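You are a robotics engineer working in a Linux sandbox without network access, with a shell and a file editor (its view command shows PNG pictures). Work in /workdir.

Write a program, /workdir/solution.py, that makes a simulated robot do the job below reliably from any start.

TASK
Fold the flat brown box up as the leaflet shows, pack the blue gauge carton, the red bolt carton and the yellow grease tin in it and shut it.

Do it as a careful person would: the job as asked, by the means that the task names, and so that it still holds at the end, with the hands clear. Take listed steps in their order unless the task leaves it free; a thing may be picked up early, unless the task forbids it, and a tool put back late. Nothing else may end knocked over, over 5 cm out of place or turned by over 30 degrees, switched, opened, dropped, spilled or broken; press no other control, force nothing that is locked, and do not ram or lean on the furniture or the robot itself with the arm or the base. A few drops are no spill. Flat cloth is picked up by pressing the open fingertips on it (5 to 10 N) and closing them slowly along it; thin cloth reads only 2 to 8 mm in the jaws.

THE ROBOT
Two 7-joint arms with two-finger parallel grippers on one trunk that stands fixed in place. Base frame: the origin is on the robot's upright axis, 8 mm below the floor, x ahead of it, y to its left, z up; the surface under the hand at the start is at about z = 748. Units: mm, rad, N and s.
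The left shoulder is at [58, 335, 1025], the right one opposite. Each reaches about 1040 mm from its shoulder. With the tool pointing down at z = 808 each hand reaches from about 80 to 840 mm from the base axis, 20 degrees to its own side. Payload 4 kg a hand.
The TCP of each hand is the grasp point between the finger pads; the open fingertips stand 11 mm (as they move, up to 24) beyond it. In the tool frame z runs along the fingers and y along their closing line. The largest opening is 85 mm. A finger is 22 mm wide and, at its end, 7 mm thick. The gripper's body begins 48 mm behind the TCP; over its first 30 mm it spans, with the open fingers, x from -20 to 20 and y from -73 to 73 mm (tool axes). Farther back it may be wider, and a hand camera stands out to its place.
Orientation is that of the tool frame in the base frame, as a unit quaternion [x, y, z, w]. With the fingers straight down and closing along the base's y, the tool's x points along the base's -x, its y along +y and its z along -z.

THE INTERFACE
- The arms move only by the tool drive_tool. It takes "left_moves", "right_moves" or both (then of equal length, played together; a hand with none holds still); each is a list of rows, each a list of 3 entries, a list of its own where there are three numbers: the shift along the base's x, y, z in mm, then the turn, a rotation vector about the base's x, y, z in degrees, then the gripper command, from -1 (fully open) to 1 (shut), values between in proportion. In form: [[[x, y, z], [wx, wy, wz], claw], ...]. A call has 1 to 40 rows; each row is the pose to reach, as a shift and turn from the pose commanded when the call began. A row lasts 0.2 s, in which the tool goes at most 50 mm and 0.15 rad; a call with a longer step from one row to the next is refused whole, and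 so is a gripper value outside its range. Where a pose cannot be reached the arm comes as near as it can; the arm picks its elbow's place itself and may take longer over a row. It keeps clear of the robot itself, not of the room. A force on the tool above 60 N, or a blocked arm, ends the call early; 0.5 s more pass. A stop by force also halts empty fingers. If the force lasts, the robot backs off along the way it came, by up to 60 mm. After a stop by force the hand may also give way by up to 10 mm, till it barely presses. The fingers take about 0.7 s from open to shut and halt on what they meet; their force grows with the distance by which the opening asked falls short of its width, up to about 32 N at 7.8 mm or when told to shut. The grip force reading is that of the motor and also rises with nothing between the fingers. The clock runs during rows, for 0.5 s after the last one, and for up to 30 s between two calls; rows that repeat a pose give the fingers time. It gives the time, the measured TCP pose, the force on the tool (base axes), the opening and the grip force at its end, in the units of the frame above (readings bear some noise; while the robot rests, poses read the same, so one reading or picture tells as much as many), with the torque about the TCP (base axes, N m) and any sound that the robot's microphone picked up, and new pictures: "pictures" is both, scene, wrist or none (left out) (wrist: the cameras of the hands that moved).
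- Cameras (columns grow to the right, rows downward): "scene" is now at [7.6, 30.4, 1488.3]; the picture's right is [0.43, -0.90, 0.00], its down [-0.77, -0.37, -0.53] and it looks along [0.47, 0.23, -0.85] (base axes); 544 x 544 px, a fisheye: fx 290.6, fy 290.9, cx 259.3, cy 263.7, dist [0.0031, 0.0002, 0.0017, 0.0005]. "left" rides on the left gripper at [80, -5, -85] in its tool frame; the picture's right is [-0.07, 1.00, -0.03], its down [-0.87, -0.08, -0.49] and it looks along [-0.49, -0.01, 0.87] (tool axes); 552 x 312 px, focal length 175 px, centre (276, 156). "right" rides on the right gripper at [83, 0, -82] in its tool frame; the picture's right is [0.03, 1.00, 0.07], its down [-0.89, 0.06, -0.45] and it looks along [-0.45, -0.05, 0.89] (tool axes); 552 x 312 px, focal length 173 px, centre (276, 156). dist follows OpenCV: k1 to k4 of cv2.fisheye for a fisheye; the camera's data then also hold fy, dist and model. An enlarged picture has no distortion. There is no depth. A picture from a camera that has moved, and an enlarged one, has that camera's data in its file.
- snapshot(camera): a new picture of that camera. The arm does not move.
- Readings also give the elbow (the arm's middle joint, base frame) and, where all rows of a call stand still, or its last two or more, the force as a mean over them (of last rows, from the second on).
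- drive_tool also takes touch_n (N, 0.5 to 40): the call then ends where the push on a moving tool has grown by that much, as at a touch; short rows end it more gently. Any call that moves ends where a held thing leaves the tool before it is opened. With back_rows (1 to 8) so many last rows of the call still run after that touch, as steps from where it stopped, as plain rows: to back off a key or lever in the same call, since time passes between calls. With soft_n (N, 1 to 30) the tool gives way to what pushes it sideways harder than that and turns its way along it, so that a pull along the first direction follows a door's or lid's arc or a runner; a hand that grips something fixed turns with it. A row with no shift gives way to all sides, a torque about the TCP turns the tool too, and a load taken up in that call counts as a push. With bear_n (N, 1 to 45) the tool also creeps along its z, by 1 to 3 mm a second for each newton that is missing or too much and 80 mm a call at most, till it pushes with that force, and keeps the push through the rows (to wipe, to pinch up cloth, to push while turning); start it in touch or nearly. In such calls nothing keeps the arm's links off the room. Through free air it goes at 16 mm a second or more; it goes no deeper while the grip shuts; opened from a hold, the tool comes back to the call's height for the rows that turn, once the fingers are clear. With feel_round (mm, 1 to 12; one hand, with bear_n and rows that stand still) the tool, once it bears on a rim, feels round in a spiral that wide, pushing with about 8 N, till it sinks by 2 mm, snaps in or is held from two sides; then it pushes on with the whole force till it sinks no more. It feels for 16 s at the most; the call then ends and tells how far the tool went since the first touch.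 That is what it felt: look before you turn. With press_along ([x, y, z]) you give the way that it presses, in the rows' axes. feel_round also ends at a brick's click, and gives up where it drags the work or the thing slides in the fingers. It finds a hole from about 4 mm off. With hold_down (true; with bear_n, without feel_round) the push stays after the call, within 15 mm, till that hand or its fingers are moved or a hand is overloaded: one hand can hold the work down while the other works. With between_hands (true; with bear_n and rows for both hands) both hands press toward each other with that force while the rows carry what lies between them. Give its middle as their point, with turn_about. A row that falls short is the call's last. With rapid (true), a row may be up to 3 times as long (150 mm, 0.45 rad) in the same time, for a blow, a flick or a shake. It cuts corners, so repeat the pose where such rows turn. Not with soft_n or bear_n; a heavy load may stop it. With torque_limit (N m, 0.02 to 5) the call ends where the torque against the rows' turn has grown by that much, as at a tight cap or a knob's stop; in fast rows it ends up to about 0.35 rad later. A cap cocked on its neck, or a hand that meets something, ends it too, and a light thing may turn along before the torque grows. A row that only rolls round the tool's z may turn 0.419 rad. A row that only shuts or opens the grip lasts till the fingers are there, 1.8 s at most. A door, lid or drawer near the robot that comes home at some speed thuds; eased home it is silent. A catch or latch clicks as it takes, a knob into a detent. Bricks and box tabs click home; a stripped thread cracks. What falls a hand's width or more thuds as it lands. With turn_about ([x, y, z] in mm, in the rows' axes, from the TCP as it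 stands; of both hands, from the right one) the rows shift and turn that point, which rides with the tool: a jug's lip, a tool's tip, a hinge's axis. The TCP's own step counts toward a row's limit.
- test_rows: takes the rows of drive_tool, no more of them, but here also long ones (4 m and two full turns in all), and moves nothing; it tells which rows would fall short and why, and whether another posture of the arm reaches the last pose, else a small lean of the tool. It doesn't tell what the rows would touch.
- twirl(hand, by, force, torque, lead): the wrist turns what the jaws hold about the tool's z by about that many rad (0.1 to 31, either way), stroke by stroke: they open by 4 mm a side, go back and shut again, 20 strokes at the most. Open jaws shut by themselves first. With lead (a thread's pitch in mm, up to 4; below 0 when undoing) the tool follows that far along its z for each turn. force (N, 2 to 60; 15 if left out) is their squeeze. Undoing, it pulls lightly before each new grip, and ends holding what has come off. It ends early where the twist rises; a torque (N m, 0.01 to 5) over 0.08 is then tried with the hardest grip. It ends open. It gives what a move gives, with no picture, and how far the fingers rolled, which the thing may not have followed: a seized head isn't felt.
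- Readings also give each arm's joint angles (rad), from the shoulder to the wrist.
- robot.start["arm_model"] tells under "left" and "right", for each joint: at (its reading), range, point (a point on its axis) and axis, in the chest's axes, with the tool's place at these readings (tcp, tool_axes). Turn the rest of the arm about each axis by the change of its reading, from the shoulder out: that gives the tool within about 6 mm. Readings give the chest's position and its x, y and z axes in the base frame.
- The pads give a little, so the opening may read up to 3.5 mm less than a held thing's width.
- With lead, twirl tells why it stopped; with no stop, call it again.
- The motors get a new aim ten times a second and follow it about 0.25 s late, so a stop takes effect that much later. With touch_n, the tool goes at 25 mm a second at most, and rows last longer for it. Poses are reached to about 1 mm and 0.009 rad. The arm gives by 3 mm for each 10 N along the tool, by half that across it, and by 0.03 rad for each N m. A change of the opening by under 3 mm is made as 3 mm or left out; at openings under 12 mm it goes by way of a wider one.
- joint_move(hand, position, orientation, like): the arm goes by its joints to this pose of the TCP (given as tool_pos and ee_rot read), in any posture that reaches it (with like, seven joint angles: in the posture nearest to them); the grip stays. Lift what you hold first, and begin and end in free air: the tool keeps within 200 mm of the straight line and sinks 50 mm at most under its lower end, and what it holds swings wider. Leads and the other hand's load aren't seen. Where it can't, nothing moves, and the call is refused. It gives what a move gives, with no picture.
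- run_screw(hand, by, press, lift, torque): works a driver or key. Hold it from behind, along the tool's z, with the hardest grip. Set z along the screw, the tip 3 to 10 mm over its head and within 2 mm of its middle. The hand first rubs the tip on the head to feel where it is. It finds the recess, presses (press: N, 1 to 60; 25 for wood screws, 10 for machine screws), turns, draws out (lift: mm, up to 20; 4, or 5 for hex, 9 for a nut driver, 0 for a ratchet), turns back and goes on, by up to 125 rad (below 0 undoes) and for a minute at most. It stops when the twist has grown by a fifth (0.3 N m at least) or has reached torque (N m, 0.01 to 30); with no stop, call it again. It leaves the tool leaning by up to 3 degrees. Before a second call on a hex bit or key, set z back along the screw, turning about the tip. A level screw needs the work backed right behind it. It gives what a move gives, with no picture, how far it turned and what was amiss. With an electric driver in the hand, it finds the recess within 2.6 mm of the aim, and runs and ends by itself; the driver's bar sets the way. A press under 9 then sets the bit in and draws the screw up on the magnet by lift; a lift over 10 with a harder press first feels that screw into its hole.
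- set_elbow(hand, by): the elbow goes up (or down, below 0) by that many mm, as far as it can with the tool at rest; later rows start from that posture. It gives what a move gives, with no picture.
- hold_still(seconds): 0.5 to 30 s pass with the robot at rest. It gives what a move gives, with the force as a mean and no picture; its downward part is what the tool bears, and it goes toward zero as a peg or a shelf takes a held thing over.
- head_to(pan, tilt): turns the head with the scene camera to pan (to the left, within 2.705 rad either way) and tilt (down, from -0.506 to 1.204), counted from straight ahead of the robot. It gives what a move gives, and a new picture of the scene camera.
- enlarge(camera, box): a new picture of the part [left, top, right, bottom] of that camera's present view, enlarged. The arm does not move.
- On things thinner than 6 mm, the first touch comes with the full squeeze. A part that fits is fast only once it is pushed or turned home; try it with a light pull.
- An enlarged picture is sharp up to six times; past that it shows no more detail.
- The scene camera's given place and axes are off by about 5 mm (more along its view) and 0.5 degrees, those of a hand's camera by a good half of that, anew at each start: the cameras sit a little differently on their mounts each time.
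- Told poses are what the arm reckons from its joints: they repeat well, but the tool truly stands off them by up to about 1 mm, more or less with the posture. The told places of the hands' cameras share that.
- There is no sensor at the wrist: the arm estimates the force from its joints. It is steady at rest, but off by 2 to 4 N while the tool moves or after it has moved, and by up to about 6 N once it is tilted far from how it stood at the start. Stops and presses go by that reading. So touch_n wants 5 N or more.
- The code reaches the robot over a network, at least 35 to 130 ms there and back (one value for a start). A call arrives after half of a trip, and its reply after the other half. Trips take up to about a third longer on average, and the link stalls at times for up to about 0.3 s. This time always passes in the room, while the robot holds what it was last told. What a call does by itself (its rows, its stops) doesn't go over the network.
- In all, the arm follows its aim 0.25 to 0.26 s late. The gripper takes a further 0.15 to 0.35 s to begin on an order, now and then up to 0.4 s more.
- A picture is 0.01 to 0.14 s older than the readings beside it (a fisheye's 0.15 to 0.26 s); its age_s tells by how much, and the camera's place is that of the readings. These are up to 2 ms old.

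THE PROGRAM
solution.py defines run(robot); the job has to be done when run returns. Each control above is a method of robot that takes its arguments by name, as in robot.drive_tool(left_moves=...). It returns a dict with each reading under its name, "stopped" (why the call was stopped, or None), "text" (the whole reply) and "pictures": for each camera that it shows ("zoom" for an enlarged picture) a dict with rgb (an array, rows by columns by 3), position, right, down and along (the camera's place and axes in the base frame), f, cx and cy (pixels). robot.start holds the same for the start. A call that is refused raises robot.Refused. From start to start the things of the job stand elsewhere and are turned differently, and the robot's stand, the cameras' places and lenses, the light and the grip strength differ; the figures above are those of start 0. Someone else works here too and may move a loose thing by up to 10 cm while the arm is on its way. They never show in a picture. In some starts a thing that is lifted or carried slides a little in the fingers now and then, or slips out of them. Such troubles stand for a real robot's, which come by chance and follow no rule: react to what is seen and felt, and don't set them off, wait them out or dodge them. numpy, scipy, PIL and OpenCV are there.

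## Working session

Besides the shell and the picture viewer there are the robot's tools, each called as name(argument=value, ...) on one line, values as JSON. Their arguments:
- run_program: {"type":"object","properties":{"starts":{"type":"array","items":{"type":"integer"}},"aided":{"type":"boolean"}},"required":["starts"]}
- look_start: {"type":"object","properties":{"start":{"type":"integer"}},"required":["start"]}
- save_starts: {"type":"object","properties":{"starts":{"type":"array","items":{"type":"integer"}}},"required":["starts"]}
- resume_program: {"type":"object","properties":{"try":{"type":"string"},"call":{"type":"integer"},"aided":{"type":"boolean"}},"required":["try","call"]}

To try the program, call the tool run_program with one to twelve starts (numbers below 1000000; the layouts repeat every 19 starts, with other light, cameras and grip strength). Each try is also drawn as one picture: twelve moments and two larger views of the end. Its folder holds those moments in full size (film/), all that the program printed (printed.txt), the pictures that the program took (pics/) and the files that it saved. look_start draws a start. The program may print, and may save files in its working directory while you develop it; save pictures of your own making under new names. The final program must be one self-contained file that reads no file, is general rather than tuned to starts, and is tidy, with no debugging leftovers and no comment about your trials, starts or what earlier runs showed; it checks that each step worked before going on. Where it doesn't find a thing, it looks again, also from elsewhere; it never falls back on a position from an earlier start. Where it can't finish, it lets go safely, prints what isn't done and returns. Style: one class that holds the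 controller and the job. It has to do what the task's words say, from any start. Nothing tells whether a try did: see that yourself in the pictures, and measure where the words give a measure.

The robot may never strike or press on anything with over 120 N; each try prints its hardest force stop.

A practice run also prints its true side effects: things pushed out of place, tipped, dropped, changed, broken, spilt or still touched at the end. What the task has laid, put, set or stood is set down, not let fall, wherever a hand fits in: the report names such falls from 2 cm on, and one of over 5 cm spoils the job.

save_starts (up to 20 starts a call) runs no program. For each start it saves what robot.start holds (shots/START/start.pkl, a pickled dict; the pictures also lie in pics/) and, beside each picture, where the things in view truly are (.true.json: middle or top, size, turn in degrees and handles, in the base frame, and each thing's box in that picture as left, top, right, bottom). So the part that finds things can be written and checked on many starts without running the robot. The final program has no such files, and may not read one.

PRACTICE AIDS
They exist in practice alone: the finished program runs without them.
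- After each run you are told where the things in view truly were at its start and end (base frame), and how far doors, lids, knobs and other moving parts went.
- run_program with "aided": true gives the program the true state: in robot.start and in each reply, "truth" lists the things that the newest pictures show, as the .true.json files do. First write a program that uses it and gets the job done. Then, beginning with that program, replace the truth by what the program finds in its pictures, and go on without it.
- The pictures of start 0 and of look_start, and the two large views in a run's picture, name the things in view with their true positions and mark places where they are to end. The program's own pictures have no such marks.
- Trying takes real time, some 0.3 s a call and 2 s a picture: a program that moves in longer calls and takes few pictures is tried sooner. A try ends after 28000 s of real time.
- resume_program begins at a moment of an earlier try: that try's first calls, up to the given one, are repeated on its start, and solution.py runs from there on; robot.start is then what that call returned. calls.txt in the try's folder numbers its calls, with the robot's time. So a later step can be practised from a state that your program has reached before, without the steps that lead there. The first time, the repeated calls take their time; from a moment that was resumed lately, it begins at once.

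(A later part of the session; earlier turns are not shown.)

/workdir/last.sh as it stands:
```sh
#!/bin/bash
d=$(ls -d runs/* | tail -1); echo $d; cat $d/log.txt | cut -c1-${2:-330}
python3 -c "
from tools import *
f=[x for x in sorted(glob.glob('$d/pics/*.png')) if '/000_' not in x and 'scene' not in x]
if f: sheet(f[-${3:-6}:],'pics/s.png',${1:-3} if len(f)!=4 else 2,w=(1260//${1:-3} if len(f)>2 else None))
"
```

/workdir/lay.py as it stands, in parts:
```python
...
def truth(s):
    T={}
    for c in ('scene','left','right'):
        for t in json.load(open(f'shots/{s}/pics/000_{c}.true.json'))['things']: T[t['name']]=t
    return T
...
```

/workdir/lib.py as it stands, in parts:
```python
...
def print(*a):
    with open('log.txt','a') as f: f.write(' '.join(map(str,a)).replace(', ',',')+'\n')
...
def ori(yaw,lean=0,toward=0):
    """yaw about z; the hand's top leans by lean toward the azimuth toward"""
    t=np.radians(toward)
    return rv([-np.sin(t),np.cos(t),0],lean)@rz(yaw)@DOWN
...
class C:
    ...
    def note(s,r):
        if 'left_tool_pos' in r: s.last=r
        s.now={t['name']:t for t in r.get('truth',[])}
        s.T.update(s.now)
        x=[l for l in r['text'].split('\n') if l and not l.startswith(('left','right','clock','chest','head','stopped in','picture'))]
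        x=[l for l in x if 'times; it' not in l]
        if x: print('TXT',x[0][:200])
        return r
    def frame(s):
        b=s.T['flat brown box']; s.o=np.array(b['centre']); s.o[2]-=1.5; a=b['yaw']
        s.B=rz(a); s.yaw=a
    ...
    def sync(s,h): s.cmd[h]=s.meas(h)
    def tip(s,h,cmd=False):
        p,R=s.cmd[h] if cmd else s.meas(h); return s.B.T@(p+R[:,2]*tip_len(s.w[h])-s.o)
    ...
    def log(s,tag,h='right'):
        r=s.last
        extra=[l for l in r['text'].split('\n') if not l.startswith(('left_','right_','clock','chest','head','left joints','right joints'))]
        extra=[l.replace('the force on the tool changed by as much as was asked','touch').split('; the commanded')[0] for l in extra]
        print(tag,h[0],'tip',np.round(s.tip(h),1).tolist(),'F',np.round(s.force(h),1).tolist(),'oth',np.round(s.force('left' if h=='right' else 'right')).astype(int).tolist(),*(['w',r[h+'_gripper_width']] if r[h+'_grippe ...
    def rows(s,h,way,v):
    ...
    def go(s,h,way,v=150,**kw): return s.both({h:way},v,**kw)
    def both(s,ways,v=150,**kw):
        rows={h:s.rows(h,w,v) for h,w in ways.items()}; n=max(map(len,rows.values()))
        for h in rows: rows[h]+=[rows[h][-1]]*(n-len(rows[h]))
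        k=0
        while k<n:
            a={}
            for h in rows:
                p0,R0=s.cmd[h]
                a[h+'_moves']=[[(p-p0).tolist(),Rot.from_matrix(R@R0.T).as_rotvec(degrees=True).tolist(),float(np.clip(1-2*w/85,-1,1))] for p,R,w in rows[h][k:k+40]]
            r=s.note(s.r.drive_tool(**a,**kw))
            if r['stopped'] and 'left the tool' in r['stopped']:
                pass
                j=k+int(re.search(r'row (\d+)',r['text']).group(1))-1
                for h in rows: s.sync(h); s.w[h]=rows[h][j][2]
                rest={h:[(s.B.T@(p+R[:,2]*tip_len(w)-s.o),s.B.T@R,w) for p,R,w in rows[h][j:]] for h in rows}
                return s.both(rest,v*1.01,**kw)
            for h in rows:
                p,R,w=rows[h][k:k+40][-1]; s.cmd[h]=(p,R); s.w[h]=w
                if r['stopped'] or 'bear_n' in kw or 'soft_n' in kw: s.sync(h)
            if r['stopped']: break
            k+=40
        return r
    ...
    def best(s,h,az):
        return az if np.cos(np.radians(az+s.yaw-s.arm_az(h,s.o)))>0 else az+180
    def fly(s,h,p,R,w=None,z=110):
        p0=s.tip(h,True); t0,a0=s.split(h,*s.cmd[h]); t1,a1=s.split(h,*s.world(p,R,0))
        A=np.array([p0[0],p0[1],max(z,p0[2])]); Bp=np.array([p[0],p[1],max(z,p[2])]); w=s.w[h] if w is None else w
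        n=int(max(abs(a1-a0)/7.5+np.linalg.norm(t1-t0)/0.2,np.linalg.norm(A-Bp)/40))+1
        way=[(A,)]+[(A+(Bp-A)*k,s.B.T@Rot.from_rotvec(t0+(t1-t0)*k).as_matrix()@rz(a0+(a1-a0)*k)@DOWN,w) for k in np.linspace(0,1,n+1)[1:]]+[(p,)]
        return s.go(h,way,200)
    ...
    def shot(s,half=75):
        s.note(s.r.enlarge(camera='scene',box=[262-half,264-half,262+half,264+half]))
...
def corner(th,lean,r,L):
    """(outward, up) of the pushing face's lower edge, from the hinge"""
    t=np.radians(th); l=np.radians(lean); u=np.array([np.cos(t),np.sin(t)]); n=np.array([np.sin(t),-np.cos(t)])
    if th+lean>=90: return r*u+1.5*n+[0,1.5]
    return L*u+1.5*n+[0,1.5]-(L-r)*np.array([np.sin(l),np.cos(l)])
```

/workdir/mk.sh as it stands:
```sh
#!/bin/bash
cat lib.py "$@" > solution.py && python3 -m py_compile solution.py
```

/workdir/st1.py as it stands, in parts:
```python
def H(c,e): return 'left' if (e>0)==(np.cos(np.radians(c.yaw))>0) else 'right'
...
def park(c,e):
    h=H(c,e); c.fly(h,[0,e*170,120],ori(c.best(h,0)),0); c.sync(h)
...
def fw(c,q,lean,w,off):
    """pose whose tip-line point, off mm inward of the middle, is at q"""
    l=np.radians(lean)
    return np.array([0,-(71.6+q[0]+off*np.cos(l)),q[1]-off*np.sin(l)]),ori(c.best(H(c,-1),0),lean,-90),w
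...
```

View /workdir/pics/all.png

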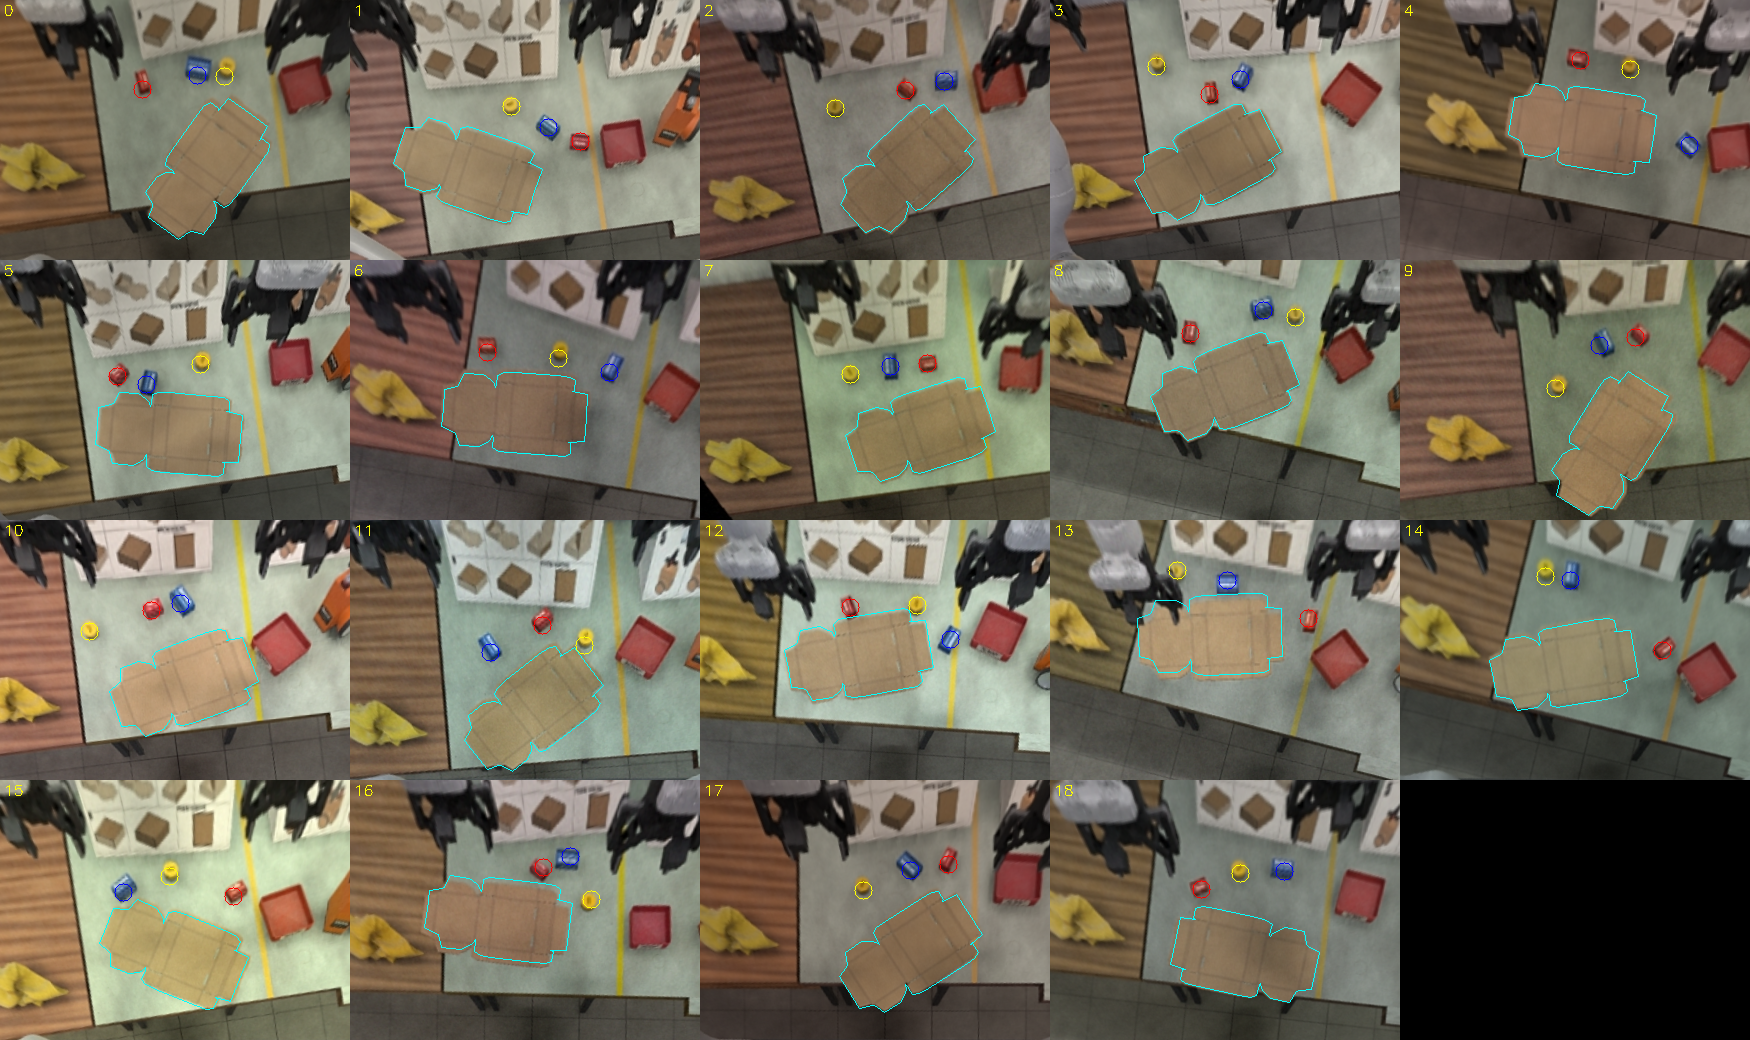

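```bash
cd /workdir && sed -n 78,94p runs/019_start5/calls.txt | tr '\n' ';'; cat > st2.py <<'E'
def panel(P,az,cam):
    u=np.array([np.cos(np.radians(az)),np.sin(np.radians(az)),0]); P=np.array([*P,0.])
    def wp(q,lean,w=85):
        l=np.radians(lean); return P+u*(q[0]-w/2*np.cos(l))+[0,0,q[1]+w/2*np.sin(l)],ori(cam,lean,az),w
    return wp,P,u
def pry(c,h,P,az,cam,L,pre=4):
    wp,P,u=panel(P,az,cam)
    c.fly(h,*wp([L+8,6],3.5))
    c.go(h,[wp([L+8,-3],3.5)],v=8,touch_n=5); z=c.tip(h)[2]-wp([0,0],3.5)[0][2]; c.log('touch',h)
    c.go(h,[wp([L+6,z-.5],3.5),wp([L-12,z-.5],3.5)],v=8,touch_n=6); c.log('edge',h)
    d=(c.tip(h)-wp([L,0],3.5)[0])@u; print('edge off',round(d,1)); P+=u*d
    arc=lambda a,r: wp([r*np.cos(np.radians(a)),z-.5+r*np.sin(np.radians(a))],3.5)
    c.go(h,[arc(0,L-pre)],v=25); c.log('push',h)
    c.go(h,[arc(a,L-pre) for a in range(5,61,5)]+[(None,)]*5,v=25); c.log('lift',h)
    c.go(h,[arc(50,L-4),arc(40,L),arc(28,L+5),arc(22,L+10)],v=50); c.log('rel',h)
    return wp
def over(c,h,wp,L,wait=75,top=152):
    c.go(h,[wp([L+10,4],15,40),(None,),(None,),wp([L-2,4],15,40)],v=50)
    c.go(h,[wp(corner(a,15,L-10,L),15,40) for a in list(range(30,top,8))+[top]]+[(None,)]*wait,v=40); c.log('over',h)
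    c.go(h,[wp(corner(a,15,L-9,L),15,40) for a in (125,110,95,80,65)]+[wp([25,80],5,40)],v=100); c.log('rel',h)
def bw(c,q,lean,w,off):
    l=np.radians(lean)
    return np.array([0,(71.6+q[0]+off*np.cos(l)),q[1]-off*np.sin(l)]),ori(c.best(H(c,1),0),lean,90),w
def hold2(c,h,y,lean,toward,cam=None,f=35,z0=110):
    R=ori(c.best(h,0) if cam is None else cam,lean,toward); z=3+9*np.sin(np.radians(lean))
    c.fly(h,[0,y,z+5],R,0,z=z0)
    c.go(h,[(None,)]*8,bear_n=f,hold_down=True,press_along=[0,0,-1]); c.log('hold',h)
uy=lambda a:np.array([0,np.cos(np.radians(a)),np.sin(np.radians(a))])
def back_up(c):
    h=H(c,1); g=H(c,-1); cam=c.best(h,0)
    wp=pry(c,h,(0,251.5),90,cam,37.5)
    c.go(h,[wp([50,7],30,25),(None,),(None,),wp([33,7],30,25)],v=50)
    c.go(h,[wp(np.maximum(corner(a,30,17,37.5),[0,7]),30,25) for a in (40,50,60)],v=40)
    at=lambda B,Lid,f:([0,71.6,1.5]+47.1*uy(B)+132.8*uy(B+Lid)+17*uy(f),ori(cam,90-f,90))
    c.go(h,[(*at(0,0,60),0)],v=15); c.go(h,[(None,)]*3); c.log('pinch',h)
    way=[at(B,min(B,22),max(60,B+32)) for B in range(5,96,6)]
    c.go(h,way,v=80); c.log('up',h); c.shot(100); c.go(h,[(None,)]*25)
    c.go(h,way[::-1]+[at(0,0,60)],v=80); c.log('down',h)
    return wp
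E
cat > e8.py <<'E'
def run(robot):
    c=C(robot); c.shot(100); c.frame(); g='right'; h='left'
    hold2(c,g,0,22,-90,-90); c.frame()
    wp=back_up(c)
    c.go(g,[([0,20,70],),([0,40,130],)],v=40); c.log('rear',g); c.sync(g); c.shot(100)
    hold2(c,g,150,30,-90,z0=140); c.shot(100)
    c.go(h,[(None,None,25)]); c.go(h,[wp([45,45],30,25),wp([70,45],15,40),wp([90,20],15,40)]); c.log('free',h)
    c.go(h,[wp([70,45],15,40),wp([48,45],15,40)])
    over(c,h,wp,37.5)
    over(c,h,pry(c,h,(77.2,205),0,90,38),38); over(c,h,pry(c,h,(-77.2,205),180,90,38),38)
    c.fly(h,[0,330,150],ori(0)); c.shot(100)
    c.sync(g); c.go(g,[([0,71.6,8]+78*uy(a),) for a in range(0,91,10)]+[([0,20,170],)],v=40); c.log('rel',g)
    park(c,-1); c.shot(100)
E
./mk.sh st1.py st2.py e8.py
```

```text
78 194.1 s drive_tool;79 194.1 s enlarge;80 194.2 s enlarge;81 195.9 s drive_tool;82 197.2 s drive_tool;83 198.4 s drive_tool;84 199.8 s drive_tool;85 201.9 s drive_tool;86 203.1 s drive_tool;87 205.6 s drive_tool;88 209.6 s drive_tool;89 211.3 s drive_tool;90 215.7 s drive_tool;91 218.7 s drive_tool;92 220.9 s drive_tool;93 220.9 s enlarge;94 223.1 s drive_tool;
```

```bash
cd /workdir && python3 - <<'E'
s=open('e8.py').read()
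s=s.replace("c.go(h,[(None,None,25)]); c.go(h,[wp([45,45],30,25),wp([70,45],15,40),wp([90,20],15,40)]); c.log('free',h)\n    c.go(h,[wp([70,45],15,40),wp([48,45],15,40)])","c.go(h,[(None,None,20)]); c.log('free',h)")
open('e8.py','w').write(s)
E
sed -i "s/if 'times; it' not in l/if 'times; it' not in l and 'stops so far' not in l/; s/'left joints','right joints'/'left joints','right joints','stops so'/" lib.py; ./mk.sh st1.py st2.py e8.py
```

```text
(no output)
```

resume_program(try="019_start5", call=90, aided=true)

```text
start 5: the program ran to its end; ended at 391 s after 55 calls; force stops 0; side effects: none; picture: runs/021_start5/film.png
truly, at the start (base frame, mm): flat brown box middle [443.0, 21.0, 737.0], turned -5.0 degrees; blue gauge carton middle [602.0, 150.0, 745.0], turned 166.0 degrees; flat brown box inside top [443.0, 22.0, 738.0], turned -5.0 degrees; red bolt carton middle [627.0, 244.0, 746.0], turned -40.0 degrees; yellow grease tin middle [667.0, -22.0, 746.0], turned 161.0 degrees; flat brown box lid flap middle [466.0, 290.0, 737.0], turned to 0.0 degrees (shut 90.0, open 0.0); flat brown box right lid wing middle [553.0, 200.0, 737.0], turned to 0.0 degrees (shut 90.0, open 0.0); flat brown box lid middle [459.0, 205.0, 737.0], turned to -0.0 degrees (shut 90.0, open 0.0); flat brown box wall top middle [433.0, -101.0, 737.0], turned to -0.0 degrees (shut 90.0, open 0.0); flat brown box front wall middle [435.0, -74.0, 737.0], turned to -0.0 degrees (shut 90.0, open 0.0); flat brown box inner wall middle [431.0, -128.0, 737.0], turned to 0.0 degrees (shut 90.0, open 0.0); flat brown box right front ear middle [540.0, -85.0, 737.0], turned to -0.0 degrees (shut 90.0, open 0.0); flat brown box right back ear middle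 [556.0, 106.0, 737.0], turned to 0.0 degrees (shut 90.0, open 0.0); flat brown box left lid wing middle [364.0, 216.0, 737.0], turned to 0.0 degrees (shut 90.0, open 0.0); flat brown box back wall middle [451.0, 116.0, 737.0], turned to -0.0 degrees (shut 90.0, open 0.0); flat brown box left front ear middle [330.0, -68.0, 737.0], turned to -0.0 degrees (shut 90.0, open 0.0)
truly, at the end (base frame, mm): flat brown box middle [451.0, 60.0, 737.0], turned -5.0 degrees; blue gauge carton middle [604.0, 149.0, 745.0], turned 165.0 degrees; flat brown box inside top [451.0, 61.0, 738.0], turned -5.0 degrees; red bolt carton middle [627.0, 244.0, 746.0], turned -40.0 degrees; yellow grease tin middle [667.0, -22.0, 746.0], turned 161.0 degrees; flat brown box lid flap middle [471.0, 296.0, 813.0], turned to 84.0 degrees (shut 90.0, open 0.0); flat brown box wall top middle [445.0, -9.0, 785.0], turned to 80.6 degrees (shut 90.0, open 0.0); flat brown box front wall middle [445.0, -12.0, 761.0], turned to 89.5 degrees (shut 90.0, open 0.0); flat brown box inner wall middle [445.0, -5.0, 762.0], turned to 98.4 degrees (shut 90.0, open 0.0); flat brown box left front ear middle [392.0, -4.0, 761.0], turned to 89.8 degrees (shut 90.0, open 0.0); flat brown box right front ear middle [498.0, -13.0, 761.0], turned to 89.8 degrees (shut 90.0, open 0.0); flat brown box lid middle [466.0, 239.0, 772.0], turned to 7.0 degrees (shut 90.0, open 0.0); flat brown box right lid wing middle [561.0, 233.0, 773.0], turned to 0.0 degrees (shut 90.0, open 0.0); flat brown box left lid wing middle [372.0, 250.0, 773.0], turned to 0.0 degrees (shut 90.0, open 0.0); flat brown box left side middle [369.0, 67.0, 761.0], turned to 88.7 degrees (shut 90.0, open 0.0); flat brown box right side middle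 [533.0, 53.0, 761.0], turned to 88.7 degrees (shut 90.0, open 0.0)
truly, parts that move: flat brown box lid flap turns from 90 (shut) to 0 (open) degrees: 0 at the start, 0 to 140.9 on the way, 84 at the end; flat brown box right lid wing turns from 90 (shut) to 0 (open) degrees: 0 at the start, 0 to 0 on the way, 0 at the end; flat brown box lid turns from 90 (shut) to 0 (open) degrees: -0 at the start, -0 to 29.3 on the way, 7 at the end; flat brown box wall top turns from 90 (shut) to 0 (open) degrees: -0 at the start, -0 to 80.6 on the way, 80.6 at the end; flat brown box front wall turns from 90 (shut) to 0 (open) degrees: -0 at the start, -0 to 90.6 on the way, 89.5 at the end; flat brown box inner wall turns from 90 (shut) to 0 (open) degrees: 0 at the start, 0 to 109.6 on the way, 98.4 at the end; flat brown box right front ear turns from 90 (shut) to 0 (open) degrees: -0 at the start, -0 to 90.8 on the way, 89.8 at the end; flat brown box right back ear turns from 90 (shut) to 0 (open) degrees: 0 at the start, 0 to 88.5 on the way, 80.7 at the end
```

```bash
cd /workdir && ./last.sh 3 170
```

```text
runs/021_start5
hold r tip [-0.6,0.3,5.5] F [-7.4,-5.7,35.2] oth [1,-1,1] Ls=89 Rs=89 RFe=90 LBe=81 RBe=81 F=90 T=81 I=98 box=[445,22,737],-5,0 
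touch l tip [-0.4,254.1,2.0] F [0.1,-0.3,2.6] oth [-8,-6,35] w 85.3  stopped in row 6 (left hand): touch
edge l tip [0.2,247.7,2.1] F [-0.4,2.4,4.4] oth [-8,-6,35] w 85.3  stopped in row 9 (left hand): touch
edge off 1.2
push l tip [0.4,247.7,2.0] F [-2.2,7.9,7.0] oth [-7,-6,35] w 85.3  
lift l tip [0.1,232.5,32.3] F [-0.4,7.9,4.9] oth [-7,-6,35] w 85.5 Fl=52 
rel l tip [-0.3,254.0,18.1] F [-0.9,-1.3,1.1] oth [-7,-6,35] w 85.3 Fl=24 
pinch l tip [0.3,261.3,17.1] F [4.2,3.7,7.0] oth [-7,-6,36] w 2.9 Fl=59 box=[446,22,737],-5,0 
up l tip [-0.4,35.3,191.4] F [-0.3,2.0,5.5] oth [-7,-5,35] w 2.9 LBe=88 RBe=88 B=78 Lid=29 Fl=8 left hand out of reach,approached as far as the arm can: row 31 (row 31: t
down l tip [-1.0,290.9,37.3] F [0.2,-13.2,-0.9] oth [-2,16,33] w 2.9 LBe=81 RBe=81 B=6 Lid=2 Fl=39 box=[449,49,737],-5,0 
rear r tip [-0.5,38.5,108.0] F [-0.0,1.3,0.5] oth [2,-1,-1] Lid=8 box=[450,59,749],-5,10 
hold r tip [0.6,150.5,2.7] F [-7.8,-13.3,35.0] oth [3,1,3] B=10 Lid=9 box=[450,59,750],-5,10 
free l tip [-0.7,297.5,32.0] F [1.3,-0.8,1.4] oth [-8,-13,35] w 20.0 Fl=25 
over l tip [-0.1,248.6,36.2] F [1.3,3.9,1.8] oth [-7,-12,34] w 40.0 Lid=5 Fl=141 box=[450,60,750],-5,10 
rel l tip [-0.3,296.0,96.2] F [1.2,-1.1,0.4] oth [-7,-11,33] w 40.0 Lid=6 Fl=84 
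touch l tip [82.7,247.1,12.9] F [1.0,-0.4,2.4] oth [-7,-12,34] w 85.3 Lid=2 
edge l tip [62.6,247.0,25.5] F [1.1,-0.8,2.3] oth [-7,-11,34] w 85.3 Lid=6 
edge off -10.1
push l tip [61.0,246.8,25.9] F [-0.3,-0.9,2.1] oth [-7,-11,34] w 85.3  
lift l tip [44.0,247.2,54.7] F [-0.4,-0.4,1.1] oth [-7,-11,34] w 85.3  
rel l tip [70.8,247.3,43.2] F [-1.3,-2.4,1.3] oth [-7,-11,34] w 85.3  
over l tip [28.3,246.8,33.0] F [-1.1,-0.3,1.6] oth [-6,-10,33] w 40.3 box=[451,60,750],-5,10 
rel l tip [76.4,246.9,94.8] F [-0.2,-1.4,2.2] oth [-6,-10,35] w 40.3 box=[451,61,750],-5,10 
touch l tip [-78.5,246.9,12.9] F [0.2,-1.6,2.8] oth [-5,-10,35] w 84.7  
edge l tip [-58.9,247.0,25.7] F [-0.9,-1.2,2.1] oth [-5,-9,34] w 84.7  
edge off -13.9
push l tip [-53.3,247.2,25.5] F [-2.5,-2.2,2.7] oth [-5,-10,34] w 84.7  
lift l tip [-36.2,247.1,55.4] F [-0.9,-1.1,1.9] oth [-5,-10,34] w 84.7  
rel l tip [-64.4,247.2,43.4] F [2.3,-0.8,2.0] oth [-5,-10,34] w 84.7  
over l tip [-8.7,247.5,43.5] F [-1.6,-1.3,3.1] oth [-5,-9,34] w 39.7  
rel l tip [-57.0,247.4,103.8] F [-0.4,-1.1,1.7] oth [-5,-9,34] w 39.7  
rel r tip [-1.6,17.0,147.2] F [-0.1,-0.1,0.1] oth [-1,-2,1] LFe=90 B=14 box=[451,60,737],-5,0 
```

View /workdir/pics/s.png

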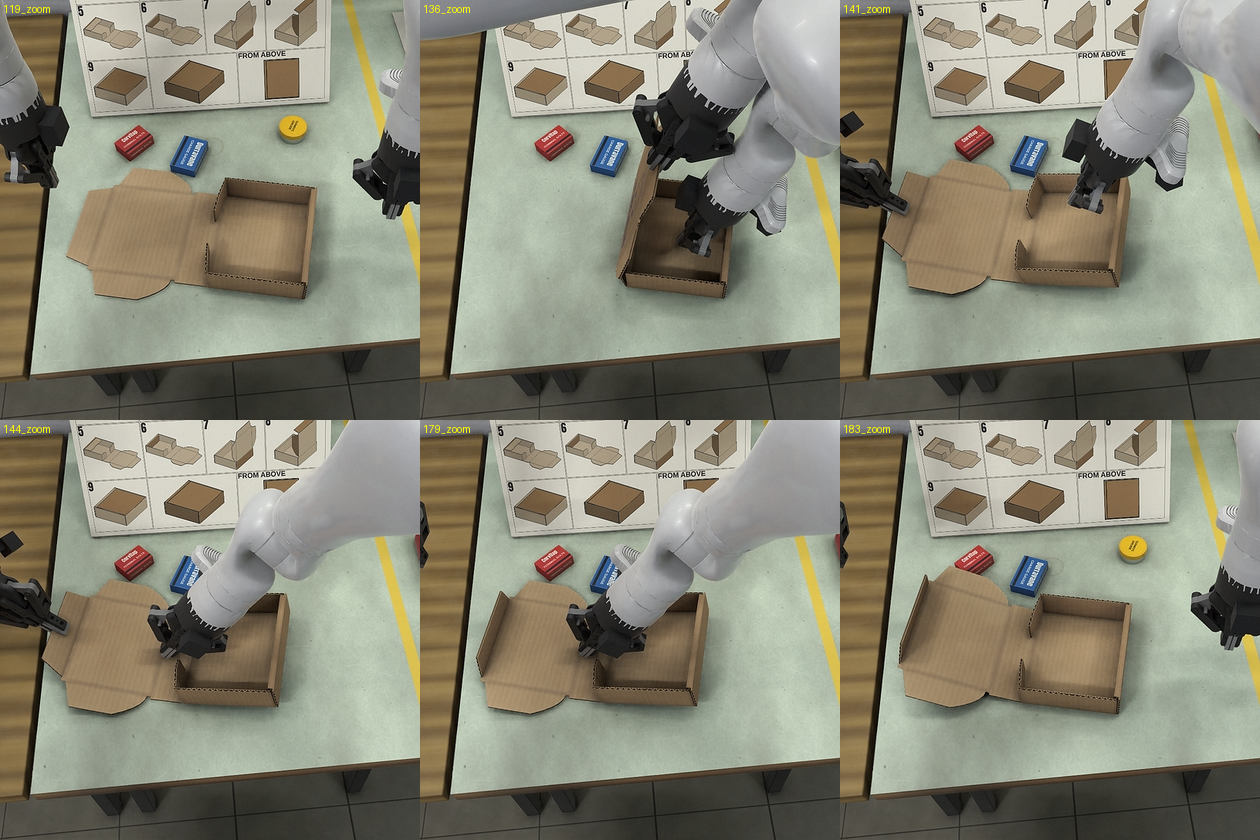

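```bash
cd /workdir && grep "out of reach" runs/021_start5/log.txt | cut -c100-400; sed -i "s/if r\['stopped'\] or 'bear_n' in kw/if r['stopped'] or 'out of reach' in r['text'] or 'bear_n' in kw/; s/' '.join(extra)\[:200\]/' '.join(extra)[:300]/" lib.py && python3 - <<'E'
s=open('st2.py').read()
a=s.index("    way=[at(B,min(B,22)")
s=s[:a]+'''    way=[at(B,min(B,15),max(60,B+12)) for B in range(0,91,6)]
    c.go(h,way,v=80); c.log('up',h); c.shot(100); c.go(h,[(None,)]*40)
    c.go(h,[at(B,max(0,B-66)/2,max(60,B+12)) for B in range(84,47,-6)],v=80); c.log('rest',h)
    c.sync(g); c.go(g,[([0,0,70],),([0,-60,170],)],v=100); c.sync(g)
    c.go(h,[at(B,0,60) for B in range(42,-1,-6)],v=80); c.log('down',h)
    return wp
'''
open('st2.py','w').write(s)
open('e8.py','w').write('''def run(robot):
    c=C(robot); c.shot(100); c.frame(); g='right'; h='left'
    hold2(c,g,10,27,-90,-90); c.frame()
    wp=back_up(c); c.shot(100)
    hold2(c,g,150,30,-90,z0=170); c.shot(100)
    c.go(h,[(None,None,20)]); c.log('free',h)
    over(c,h,wp,37.5)
    over(c,h,pry(c,h,(77.2,205),0,90,38),38); over(c,h,pry(c,h,(-77.2,205),180,90,38),38)
    c.fly(h,[0,330,150],ori(0)); c.shot(100)
    c.sync(g); c.go(g,[([0,71.6,8]+78*uy(a),) for a in range(0,71,10)]+[([0,90,170],)],v=40); c.log('rel',g); c.shot(100)
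    c.go(g,[([0,71.6,1.5]+148*uy(a),) for a in range(110,161,5)],v=60); c.log('down',g)
    park(c,-1); c.log('end',g); c.shot(100)
''')
E
./mk.sh st1.py st2.py e8.py
```

```text
t hand out of reach,approached as far as the arm can: row 31 (row 31: the arm would meet the other arm; short by 10.0 mm and 0.052 rad)
```

resume_program(try="019_start5", call=90, aided=true)

```text
start 5: the program ran to its end; ended at 401 s after 58 calls; force stops 0; side effects: none; picture: runs/022_start5/film.png
truly, at the start (base frame, mm): flat brown box middle [443.0, 21.0, 737.0], turned -5.0 degrees; blue gauge carton middle [602.0, 150.0, 745.0], turned 166.0 degrees; flat brown box inside top [443.0, 22.0, 738.0], turned -5.0 degrees; red bolt carton middle [627.0, 244.0, 746.0], turned -40.0 degrees; yellow grease tin middle [667.0, -22.0, 746.0], turned 161.0 degrees; flat brown box lid flap middle [466.0, 290.0, 737.0], turned to 0.0 degrees (shut 90.0, open 0.0); flat brown box right lid wing middle [553.0, 200.0, 737.0], turned to 0.0 degrees (shut 90.0, open 0.0); flat brown box lid middle [459.0, 205.0, 737.0], turned to -0.0 degrees (shut 90.0, open 0.0); flat brown box wall top middle [433.0, -101.0, 737.0], turned to -0.0 degrees (shut 90.0, open 0.0); flat brown box front wall middle [435.0, -74.0, 737.0], turned to -0.0 degrees (shut 90.0, open 0.0); flat brown box inner wall middle [431.0, -128.0, 737.0], turned to 0.0 degrees (shut 90.0, open 0.0); flat brown box right front ear middle [540.0, -85.0, 737.0], turned to -0.0 degrees (shut 90.0, open 0.0); flat brown box right back ear middle [556.0, 106.0, 737.0], turned to 0.0 degrees (shut 90.0, open 0.0); flat brown box left lid wing middle [364.0, 216.0, 737.0], turned to 0.0 degrees (shut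 90.0, open 0.0); flat brown box back wall middle [451.0, 116.0, 737.0], turned to -0.0 degrees (shut 90.0, open 0.0); flat brown box left front ear middle [330.0, -68.0, 737.0], turned to -0.0 degrees (shut 90.0, open 0.0)
truly, at the end (base frame, mm): flat brown box middle [443.0, 9.0, 737.0], turned -5.0 degrees; blue gauge carton middle [604.0, 149.0, 745.0], turned 165.0 degrees; flat brown box inside top [443.0, 11.0, 738.0], turned -5.0 degrees; red bolt carton middle [627.0, 244.0, 746.0], turned -40.0 degrees; yellow grease tin middle [667.0, -22.0, 746.0], turned 161.0 degrees; flat brown box wall top middle [437.0, -59.0, 785.0], turned to 80.7 degrees (shut 90.0, open 0.0); flat brown box front wall middle [436.0, -63.0, 761.0], turned to 89.5 degrees (shut 90.0, open 0.0); flat brown box inner wall middle [437.0, -55.0, 762.0], turned to 98.3 degrees (shut 90.0, open 0.0); flat brown box right front ear middle [489.0, -64.0, 761.0], turned to 89.9 degrees (shut 90.0, open 0.0); flat brown box lid flap middle [461.0, 203.0, 869.0], turned to 87.0 degrees (shut 90.0, open 0.0); flat brown box right side middle [525.0, 1.0, 761.0], turned to 88.7 degrees (shut 90.0, open 0.0); flat brown box left side middle [361.0, 17.0, 761.0], turned to 88.7 degrees (shut 90.0, open 0.0); flat brown box lid middle [458.0, 167.0, 810.0], turned to 7.1 degrees (shut 90.0, open 0.0); flat brown box left lid wing middle [380.0, 164.0, 825.0], turned to 87.3 degrees (shut 90.0, open 0.0); flat brown box right lid wing middle [535.0, 150.0, 825.0], turned to 87.2 degrees (shut 90.0, open 0.0); flat brown box right back ear middle [505.0, 75.0, 761.0], turned to 83.7 degrees (shut 90.0, open 0.0)
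truly, parts that move: flat brown box lid flap turns from 90 (shut) to 0 (open) degrees: 0 at the start, -4.4 to 145.8 on the way, 87 at the end; flat brown box right lid wing turns from 90 (shut) to 0 (open) degrees: 0 at the start, 0 to 146 on the way, 87.2 at the end; flat brown box lid turns from 90 (shut) to 0 (open) degrees: -0 at the start, -0 to 21.4 on the way, 7.1 at the end; flat brown box wall top turns from 90 (shut) to 0 (open) degrees: -0 at the start, -0 to 80.7 on the way, 80.7 at the end; flat brown box front wall turns from 90 (shut) to 0 (open) degrees: -0 at the start, -0 to 89.5 on the way, 89.5 at the end; flat brown box inner wall turns from 90 (shut) to 0 (open) degrees: 0 at the start, 0 to 98.4 on the way, 98.3 at the end; flat brown box right front ear turns from 90 (shut) to 0 (open) degrees: -0 at the start, -0 to 89.9 on the way, 89.9 at the end; flat brown box right back ear turns from 90 (shut) to 0 (open) degrees: 0 at the start, 0 to 89.3 on the way, 83.7 at the end
```

```bash
cd /workdir && ./last.sh 3 170 | grep -v '^touch\|^push'
```

```text
runs/022_start5
hold r tip [0.3,10.4,6.5] F [-8.3,-7.5,35.1] oth [1,0,1] Ls=89 Rs=89 RFe=90 LBe=81 RBe=81 F=90 T=81 I=98 box=[445,22,737],-5,0 
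edge l tip [-0.1,248.1,1.9] F [-1.2,0.1,0.6] oth [-7,-6,34] w 85.3  stopped in row 10 (left hand): touch
edge off 1.5
lift l tip [0.2,231.9,32.8] F [-2.0,8.1,6.0] oth [-7,-6,34] w 85.5 Fl=53 
rel l tip [-0.3,254.1,18.6] F [0.2,-0.3,0.8] oth [-7,-6,35] w 85.3 Fl=25 
pinch l tip [1.0,261.7,17.3] F [3.3,2.6,5.2] oth [-7,-6,34] w 2.9 Fl=60 
up l tip [0.4,33.8,194.1] F [-1.3,1.0,4.5] oth [-6,-5,34] w 2.9 LBe=89 RBe=89 B=85 Lid=21 Fl=-4 
rest l tip [1.2,201.9,151.1] F [3.5,2.2,5.6] oth [-6,-5,34] w 2.9 LBe=84 RBe=84 B=38 Lid=14 Fl=8 box=[446,23,737],-5,0 
down l tip [0.5,259.8,17.7] F [2.1,-0.0,7.2] oth [1,0,0] w 2.9 B=36 Lid=5 Fl=59 box=[446,38,789],-5,42 
hold r tip [0.3,150.7,2.4] F [-9.2,-14.1,36.8] oth [4,4,9] box=[446,39,789],-6,42 
free l tip [0.9,260.0,16.0] F [1.7,0.5,0.7] oth [-9,-13,36] w 20.0 Fl=46 
over l tip [0.1,209.4,21.9] F [1.4,0.5,4.0] oth [-9,-12,35] w 40.0 Fl=146 
rel l tip [0.5,258.4,80.1] F [-1.3,-0.6,1.6] oth [-9,-12,36] w 40.0 Fl=87 
edge l tip [75.2,205.1,2.7] F [1.6,-0.8,2.7] oth [-9,-11,36] w 85.3  stopped in row 8 (left hand): touch
edge off 2.4
lift l tip [59.0,205.3,32.6] F [7.1,0.5,3.1] oth [-9,-11,35] w 85.3 Rw=53 
rel l tip [80.9,204.7,18.6] F [-1.0,-2.6,0.5] oth [-9,-11,35] w 84.7 Rw=26 
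over l tip [37.0,205.8,21.9] F [2.2,0.4,4.3] oth [-8,-11,35] w 40.3 Rw=146 
rel l tip [84.1,205.1,79.9] F [-1.1,-0.6,0.2] oth [-8,-10,35] w 40.0 Rw=87 
edge l tip [-70.8,205.2,2.1] F [-2.2,-0.8,4.3] oth [-8,-10,35] w 85.3  stopped in row 12 (left hand): touch
edge off -1.9
lift l tip [-56.6,205.6,30.8] F [-12.2,2.2,5.7] oth [-7,-9,34] w 85.5 Lw=49 
rel l tip [-77.7,205.6,19.2] F [-0.2,-0.3,1.4] oth [-7,-10,35] w 85.3 Lw=22 
over l tip [-31.3,204.1,22.7] F [-0.7,-1.0,5.5] oth [-7,-9,34] w 40.3 Lw=146 
rel l tip [-79.8,205.0,81.2] F [0.7,-1.0,1.3] oth [-7,-9,34] w 40.3 Lw=87 
rel r tip [-1.6,86.9,147.4] F [0.2,0.3,-0.5] oth [-1,-2,2] B=35 Lid=6 box=[445,21,737],-6,0 
down r tip [-0.8,-66.2,49.9] F [-6.6,-1.6,41.5] oth [-1,-2,2] F=89 box=[445,18,744],-6,6 
end r tip [-1.3,-173.0,97.8] F [0.4,0.9,0.4] oth [-1,-1,3] F=90 Lid=7 box=[443,9,737],-5,0 
```

View /workdir/pics/s.png

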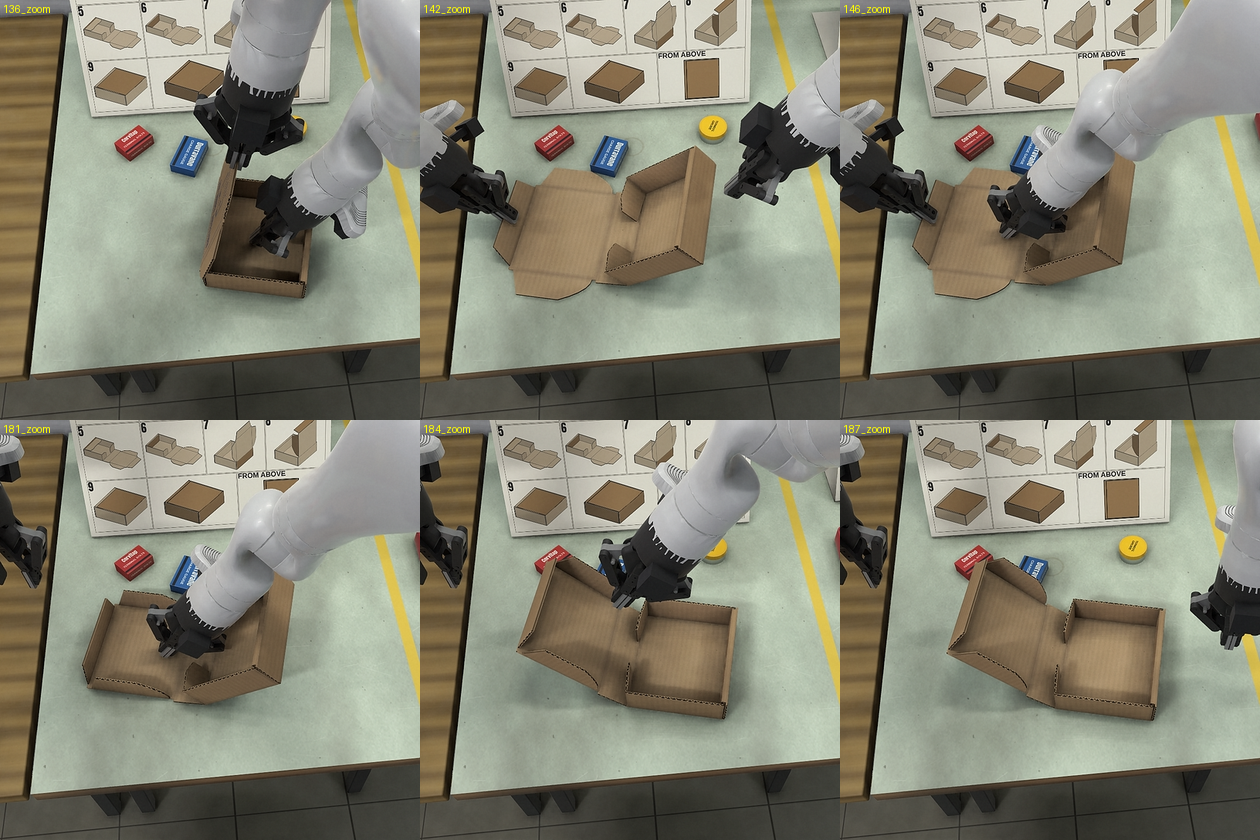

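```bash
cd /workdir
python3 - <<'E'
from lay import *
for s in range(19):
    T=truth(s); o=[]
    for n in('blue gauge carton','red bolt carton','yellow grease tin'):
        p=np.array(T[n]['centre'][:2]); d=[p-[58,y] for y in(335,-335)]; d=min(d,key=np.linalg.norm)
        o.append(f"{n[0]} {np.linalg.norm(d):.0f} rel{(T[n]['yaw']-np.degrees(np.arctan2(d[1],d[0]))+90)%180-90:.0f}")
    b=T['flat brown box']; print(s,b['centre'][:2],b['yaw'],[int(np.linalg.norm(np.array(b['centre'][:2])-[58,y])) for y in(335,-335)],*o)
E
cat > e9.py <<'E'
def shut(c):
    h=H(c,1); g=H(c,-1); L=62; G=dict(touch_n=15)
    c.fly(g,*fw(c,[2,38],45,0,7))
    inner=lambda q,w=0: bw(c,q,L,w,w/2+7); pol=lambda r,a:[r*np.cos(np.radians(a)),r*np.sin(np.radians(a))]
    c.fly(h,*inner([200,70]),z=160)
    c.go(h,[inner(pol(160,a)) for a in range(25,76,10)],v=80); c.log('a',h)
    c.go(h,[inner([36,28])],v=60); c.log('b',h)
    c.go(h,[inner(corner(a,L,37,47)) for a in range(50,91,10)]+[(None,)]*15,v=40,**G); c.log('c',h); c.shot()
    for o,z,l,w in((17,31,62,20),(14,35,62,50),(2,39,58,85),(2,40,48,85),(2,40,41,85),(2,39,34,85),(2,38,27,85)):
        r=c.go(h,[bw(c,[o,z],l,w,-w/2)],v=25,**G); c.log(f'r{o},{l}',h)
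        if l in(58,41): c.shot()
        if r['stopped']: c.shot(); return
    c.go(g,[fw(c,[10,50],45,0,7),fw(c,[10,64],45,0,7),fw(c,[-15,66],45,0,7)],v=30); c.log('flap',g); c.shot()
    for o,z,l in((2,38,22),(2,37,17)):
        r=c.go(h,[bw(c,[o,z],l,85,-42.5)],v=25,**G); c.log(f'r{o},{l}',h)
        if r['stopped']: c.shot(); return
    c.go(g,[fw(c,[40,80],45,0,7)])
    c.go(h,[bw(c,[2,34],10,85,-42.5)]+[(None,)]*25,v=25,**G); c.log('home',h)
    c.go(h,[bw(c,[12,40],10,85,-42.5),bw(c,[100,130],10,85,-42.5)]); c.log('rel',h); c.shot()
def run(robot):
    c=C(robot); c.shot(100); c.frame(); shut(c)
E
./mk.sh st1.py st2.py e9.py
```

```text
0 [502.0, -74.0] 54.0 [603, 515] b 770 rel54 r 678 rel29 y 737 rel52
1 [441.0, 189.0] -19.0 [409, 649] b 622 rel22 r 534 rel61 y 645 rel-29
2 [495.0, -83.0] 42.0 [604, 504] b 704 rel77 r 718 rel28 y 612 rel1
3 [504.0, 65.0] 28.0 [521, 599] b 761 rel-2 r 677 rel27 y 732 rel9
4 [583.0, -22.0] -9.0 [634, 611] b 476 rel44 r 805 rel-81 y 753 rel42
5 [443.0, 21.0] -5.0 [496, 524] b 575 rel5 r 576 rel-31 y 685 rel-46
6 [506.0, 34.0] -4.0 [539, 580] b 594 rel-38 r 663 rel-77 y 690 rel82
7 [470.0, -140.0] 18.0 [628, 455] b 683 rel33 r 652 rel79 y 609 rel47
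8 [612.0, 6.0] 21.0 [644, 650] b 828 rel88 r 726 rel4 y 778 rel-4
9 [459.0, -85.0] 58.0 [580, 472] b 738 rel1 r 723 rel30 y 573 rel-30
10 [495.0, -21.0] 20.0 [563, 538] b 736 rel58 r 682 rel-47 y 584 rel26
11 [426.0, -10.0] 38.0 [504, 490] b 545 rel52 r 688 rel-21 y 579 rel-28
12 [574.0, 53.0] 10.0 [588, 645] b 580 rel-46 r 691 rel38 y 716 rel-31
13 [634.0, 48.0] 2.0 [643, 691] b 798 rel-69 r 639 rel-20 y 791 rel20
14 [543.0, 37.0] 10.0 [569, 611] b 793 rel13 r 537 rel-63 y 782 rel7
15 [424.0, 11.0] -22.0 [488, 503] b 592 rel-40 r 606 rel-77 y 683 rel-54
16 [551.0, 86.0] -7.0 [552, 648] b 741 rel66 r 741 rel78 y 589 rel-18
17 [477.0, -100.0] 33.0 [603, 480] b 713 rel25 r 690 rel-39 y 634 rel4
18 [449.0, 53.0] 168.0 [482, 550] b 682 rel64 r 626 rel-46 y 721 rel-10
```

resume_program(try="022_start5", call=148, aided=true)

```text
start 5: the program ran to its end; ended at 442 s after 24 calls; force stops 0; side effects: none; picture: runs/023_start5/film.png
truly, at the start (base frame, mm): flat brown box middle [443.0, 21.0, 737.0], turned -5.0 degrees; blue gauge carton middle [602.0, 150.0, 745.0], turned 166.0 degrees; flat brown box inside top [443.0, 22.0, 738.0], turned -5.0 degrees; red bolt carton middle [627.0, 244.0, 746.0], turned -40.0 degrees; yellow grease tin middle [667.0, -22.0, 746.0], turned 161.0 degrees; flat brown box lid flap middle [466.0, 290.0, 737.0], turned to 0.0 degrees (shut 90.0, open 0.0); flat brown box right lid wing middle [553.0, 200.0, 737.0], turned to 0.0 degrees (shut 90.0, open 0.0); flat brown box lid middle [459.0, 205.0, 737.0], turned to -0.0 degrees (shut 90.0, open 0.0); flat brown box wall top middle [433.0, -101.0, 737.0], turned to -0.0 degrees (shut 90.0, open 0.0); flat brown box front wall middle [435.0,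 -74.0, 737.0], turned to -0.0 degrees (shut 90.0, open 0.0); flat brown box inner wall middle [431.0, -128.0, 737.0], turned to 0.0 degrees (shut 90.0, open 0.0); flat brown box right front ear middle [540.0, -85.0, 737.0], turned to -0.0 degrees (shut 90.0, open 0.0); flat brown box right back ear middle [556.0, 106.0, 737.0], turned to 0.0 degrees (shut 90.0, open 0.0); flat brown box left lid wing middle [364.0, 216.0, 737.0], turned to 0.0 degrees (shut 90.0, open 0.0); flat brown box back wall middle [451.0, 116.0, 737.0], turned to -0.0 degrees (shut 90.0, open 0.0); flat brown box left front ear middle [330.0, -68.0, 737.0], turned to -0.0 degrees (shut 90.0, open 0.0)
truly, at the end (base frame, mm): flat brown box middle [438.0, -42.0, 737.0], turned -5.0 degrees; blue gauge carton middle [604.0, 149.0, 745.0], turned 165.0 degrees; flat brown box inside top [438.0, -40.0, 738.0], turned -5.0 degrees; red bolt carton middle [627.0, 244.0, 746.0], turned -40.0 degrees; yellow grease tin middle [667.0, -22.0, 746.0], turned 161.0 degrees; flat brown box wall top middle [432.0, -110.0, 785.0], turned to 80.6 degrees (shut 90.0, open 0.0); flat brown box inner wall middle [433.0, -106.0, 762.0], turned to 98.4 degrees (shut 90.0, open 0.0); flat brown box front wall middle [432.0, -113.0, 761.0], turned to 89.5 degrees (shut 90.0, open 0.0); flat brown box left front ear middle [380.0, -105.0, 761.0], turned to 89.6 degrees (shut 90.0, open 0.0); flat brown box right front ear middle [485.0, -114.0, 761.0], turned to 89.6 degrees (shut 90.0, open 0.0); flat brown box lid middle [447.0, 53.0, 840.0], turned to 43.5 degrees (shut 90.0, open 0.0); flat brown box lid flap middle [445.0, 28.0, 908.0], turned to 79.4 degrees (shut 90.0, open 0.0); flat brown box left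 side middle [357.0, -34.0, 761.0], turned to 88.8 degrees (shut 90.0, open 0.0); flat brown box right side middle [520.0, -49.0, 761.0], turned to 88.8 degrees (shut 90.0, open 0.0); flat brown box right lid wing middle [523.0, 28.0, 841.0], turned to 87.2 degrees (shut 90.0, open 0.0); flat brown box left lid wing middle [368.0, 42.0, 841.0], turned to 87.3 degrees (shut 90.0, open 0.0)
truly, parts that move: flat brown box lid flap turns from 90 (shut) to 0 (open) degrees: 0 at the start, -4.4 to 145.8 on the way, 79.4 at the end; flat brown box right lid wing turns from 90 (shut) to 0 (open) degrees: 0 at the start, 0 to 146 on the way, 87.2 at the end; flat brown box lid turns from 90 (shut) to 0 (open) degrees: -0 at the start, -0 to 77.1 on the way, 43.5 at the end; flat brown box wall top turns from 90 (shut) to 0 (open) degrees: -0 at the start, -0 to 80.7 on the way, 80.6 at the end; flat brown box front wall turns from 90 (shut) to 0 (open) degrees: -0 at the start, -0 to 90.6 on the way, 89.5 at the end; flat brown box inner wall turns from 90 (shut) to 0 (open) degrees: 0 at the start, 0 to 98.4 on the way, 98.4 at the end; flat brown box right front ear turns from 90 (shut) to 0 (open) degrees: -0 at the start, -0 to 90.9 on the way, 89.6 at the end; flat brown box right back ear turns from 90 (shut) to 0 (open) degrees: 0 at the start, 0 to 151.7 on the way, 89.3 at the end
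```

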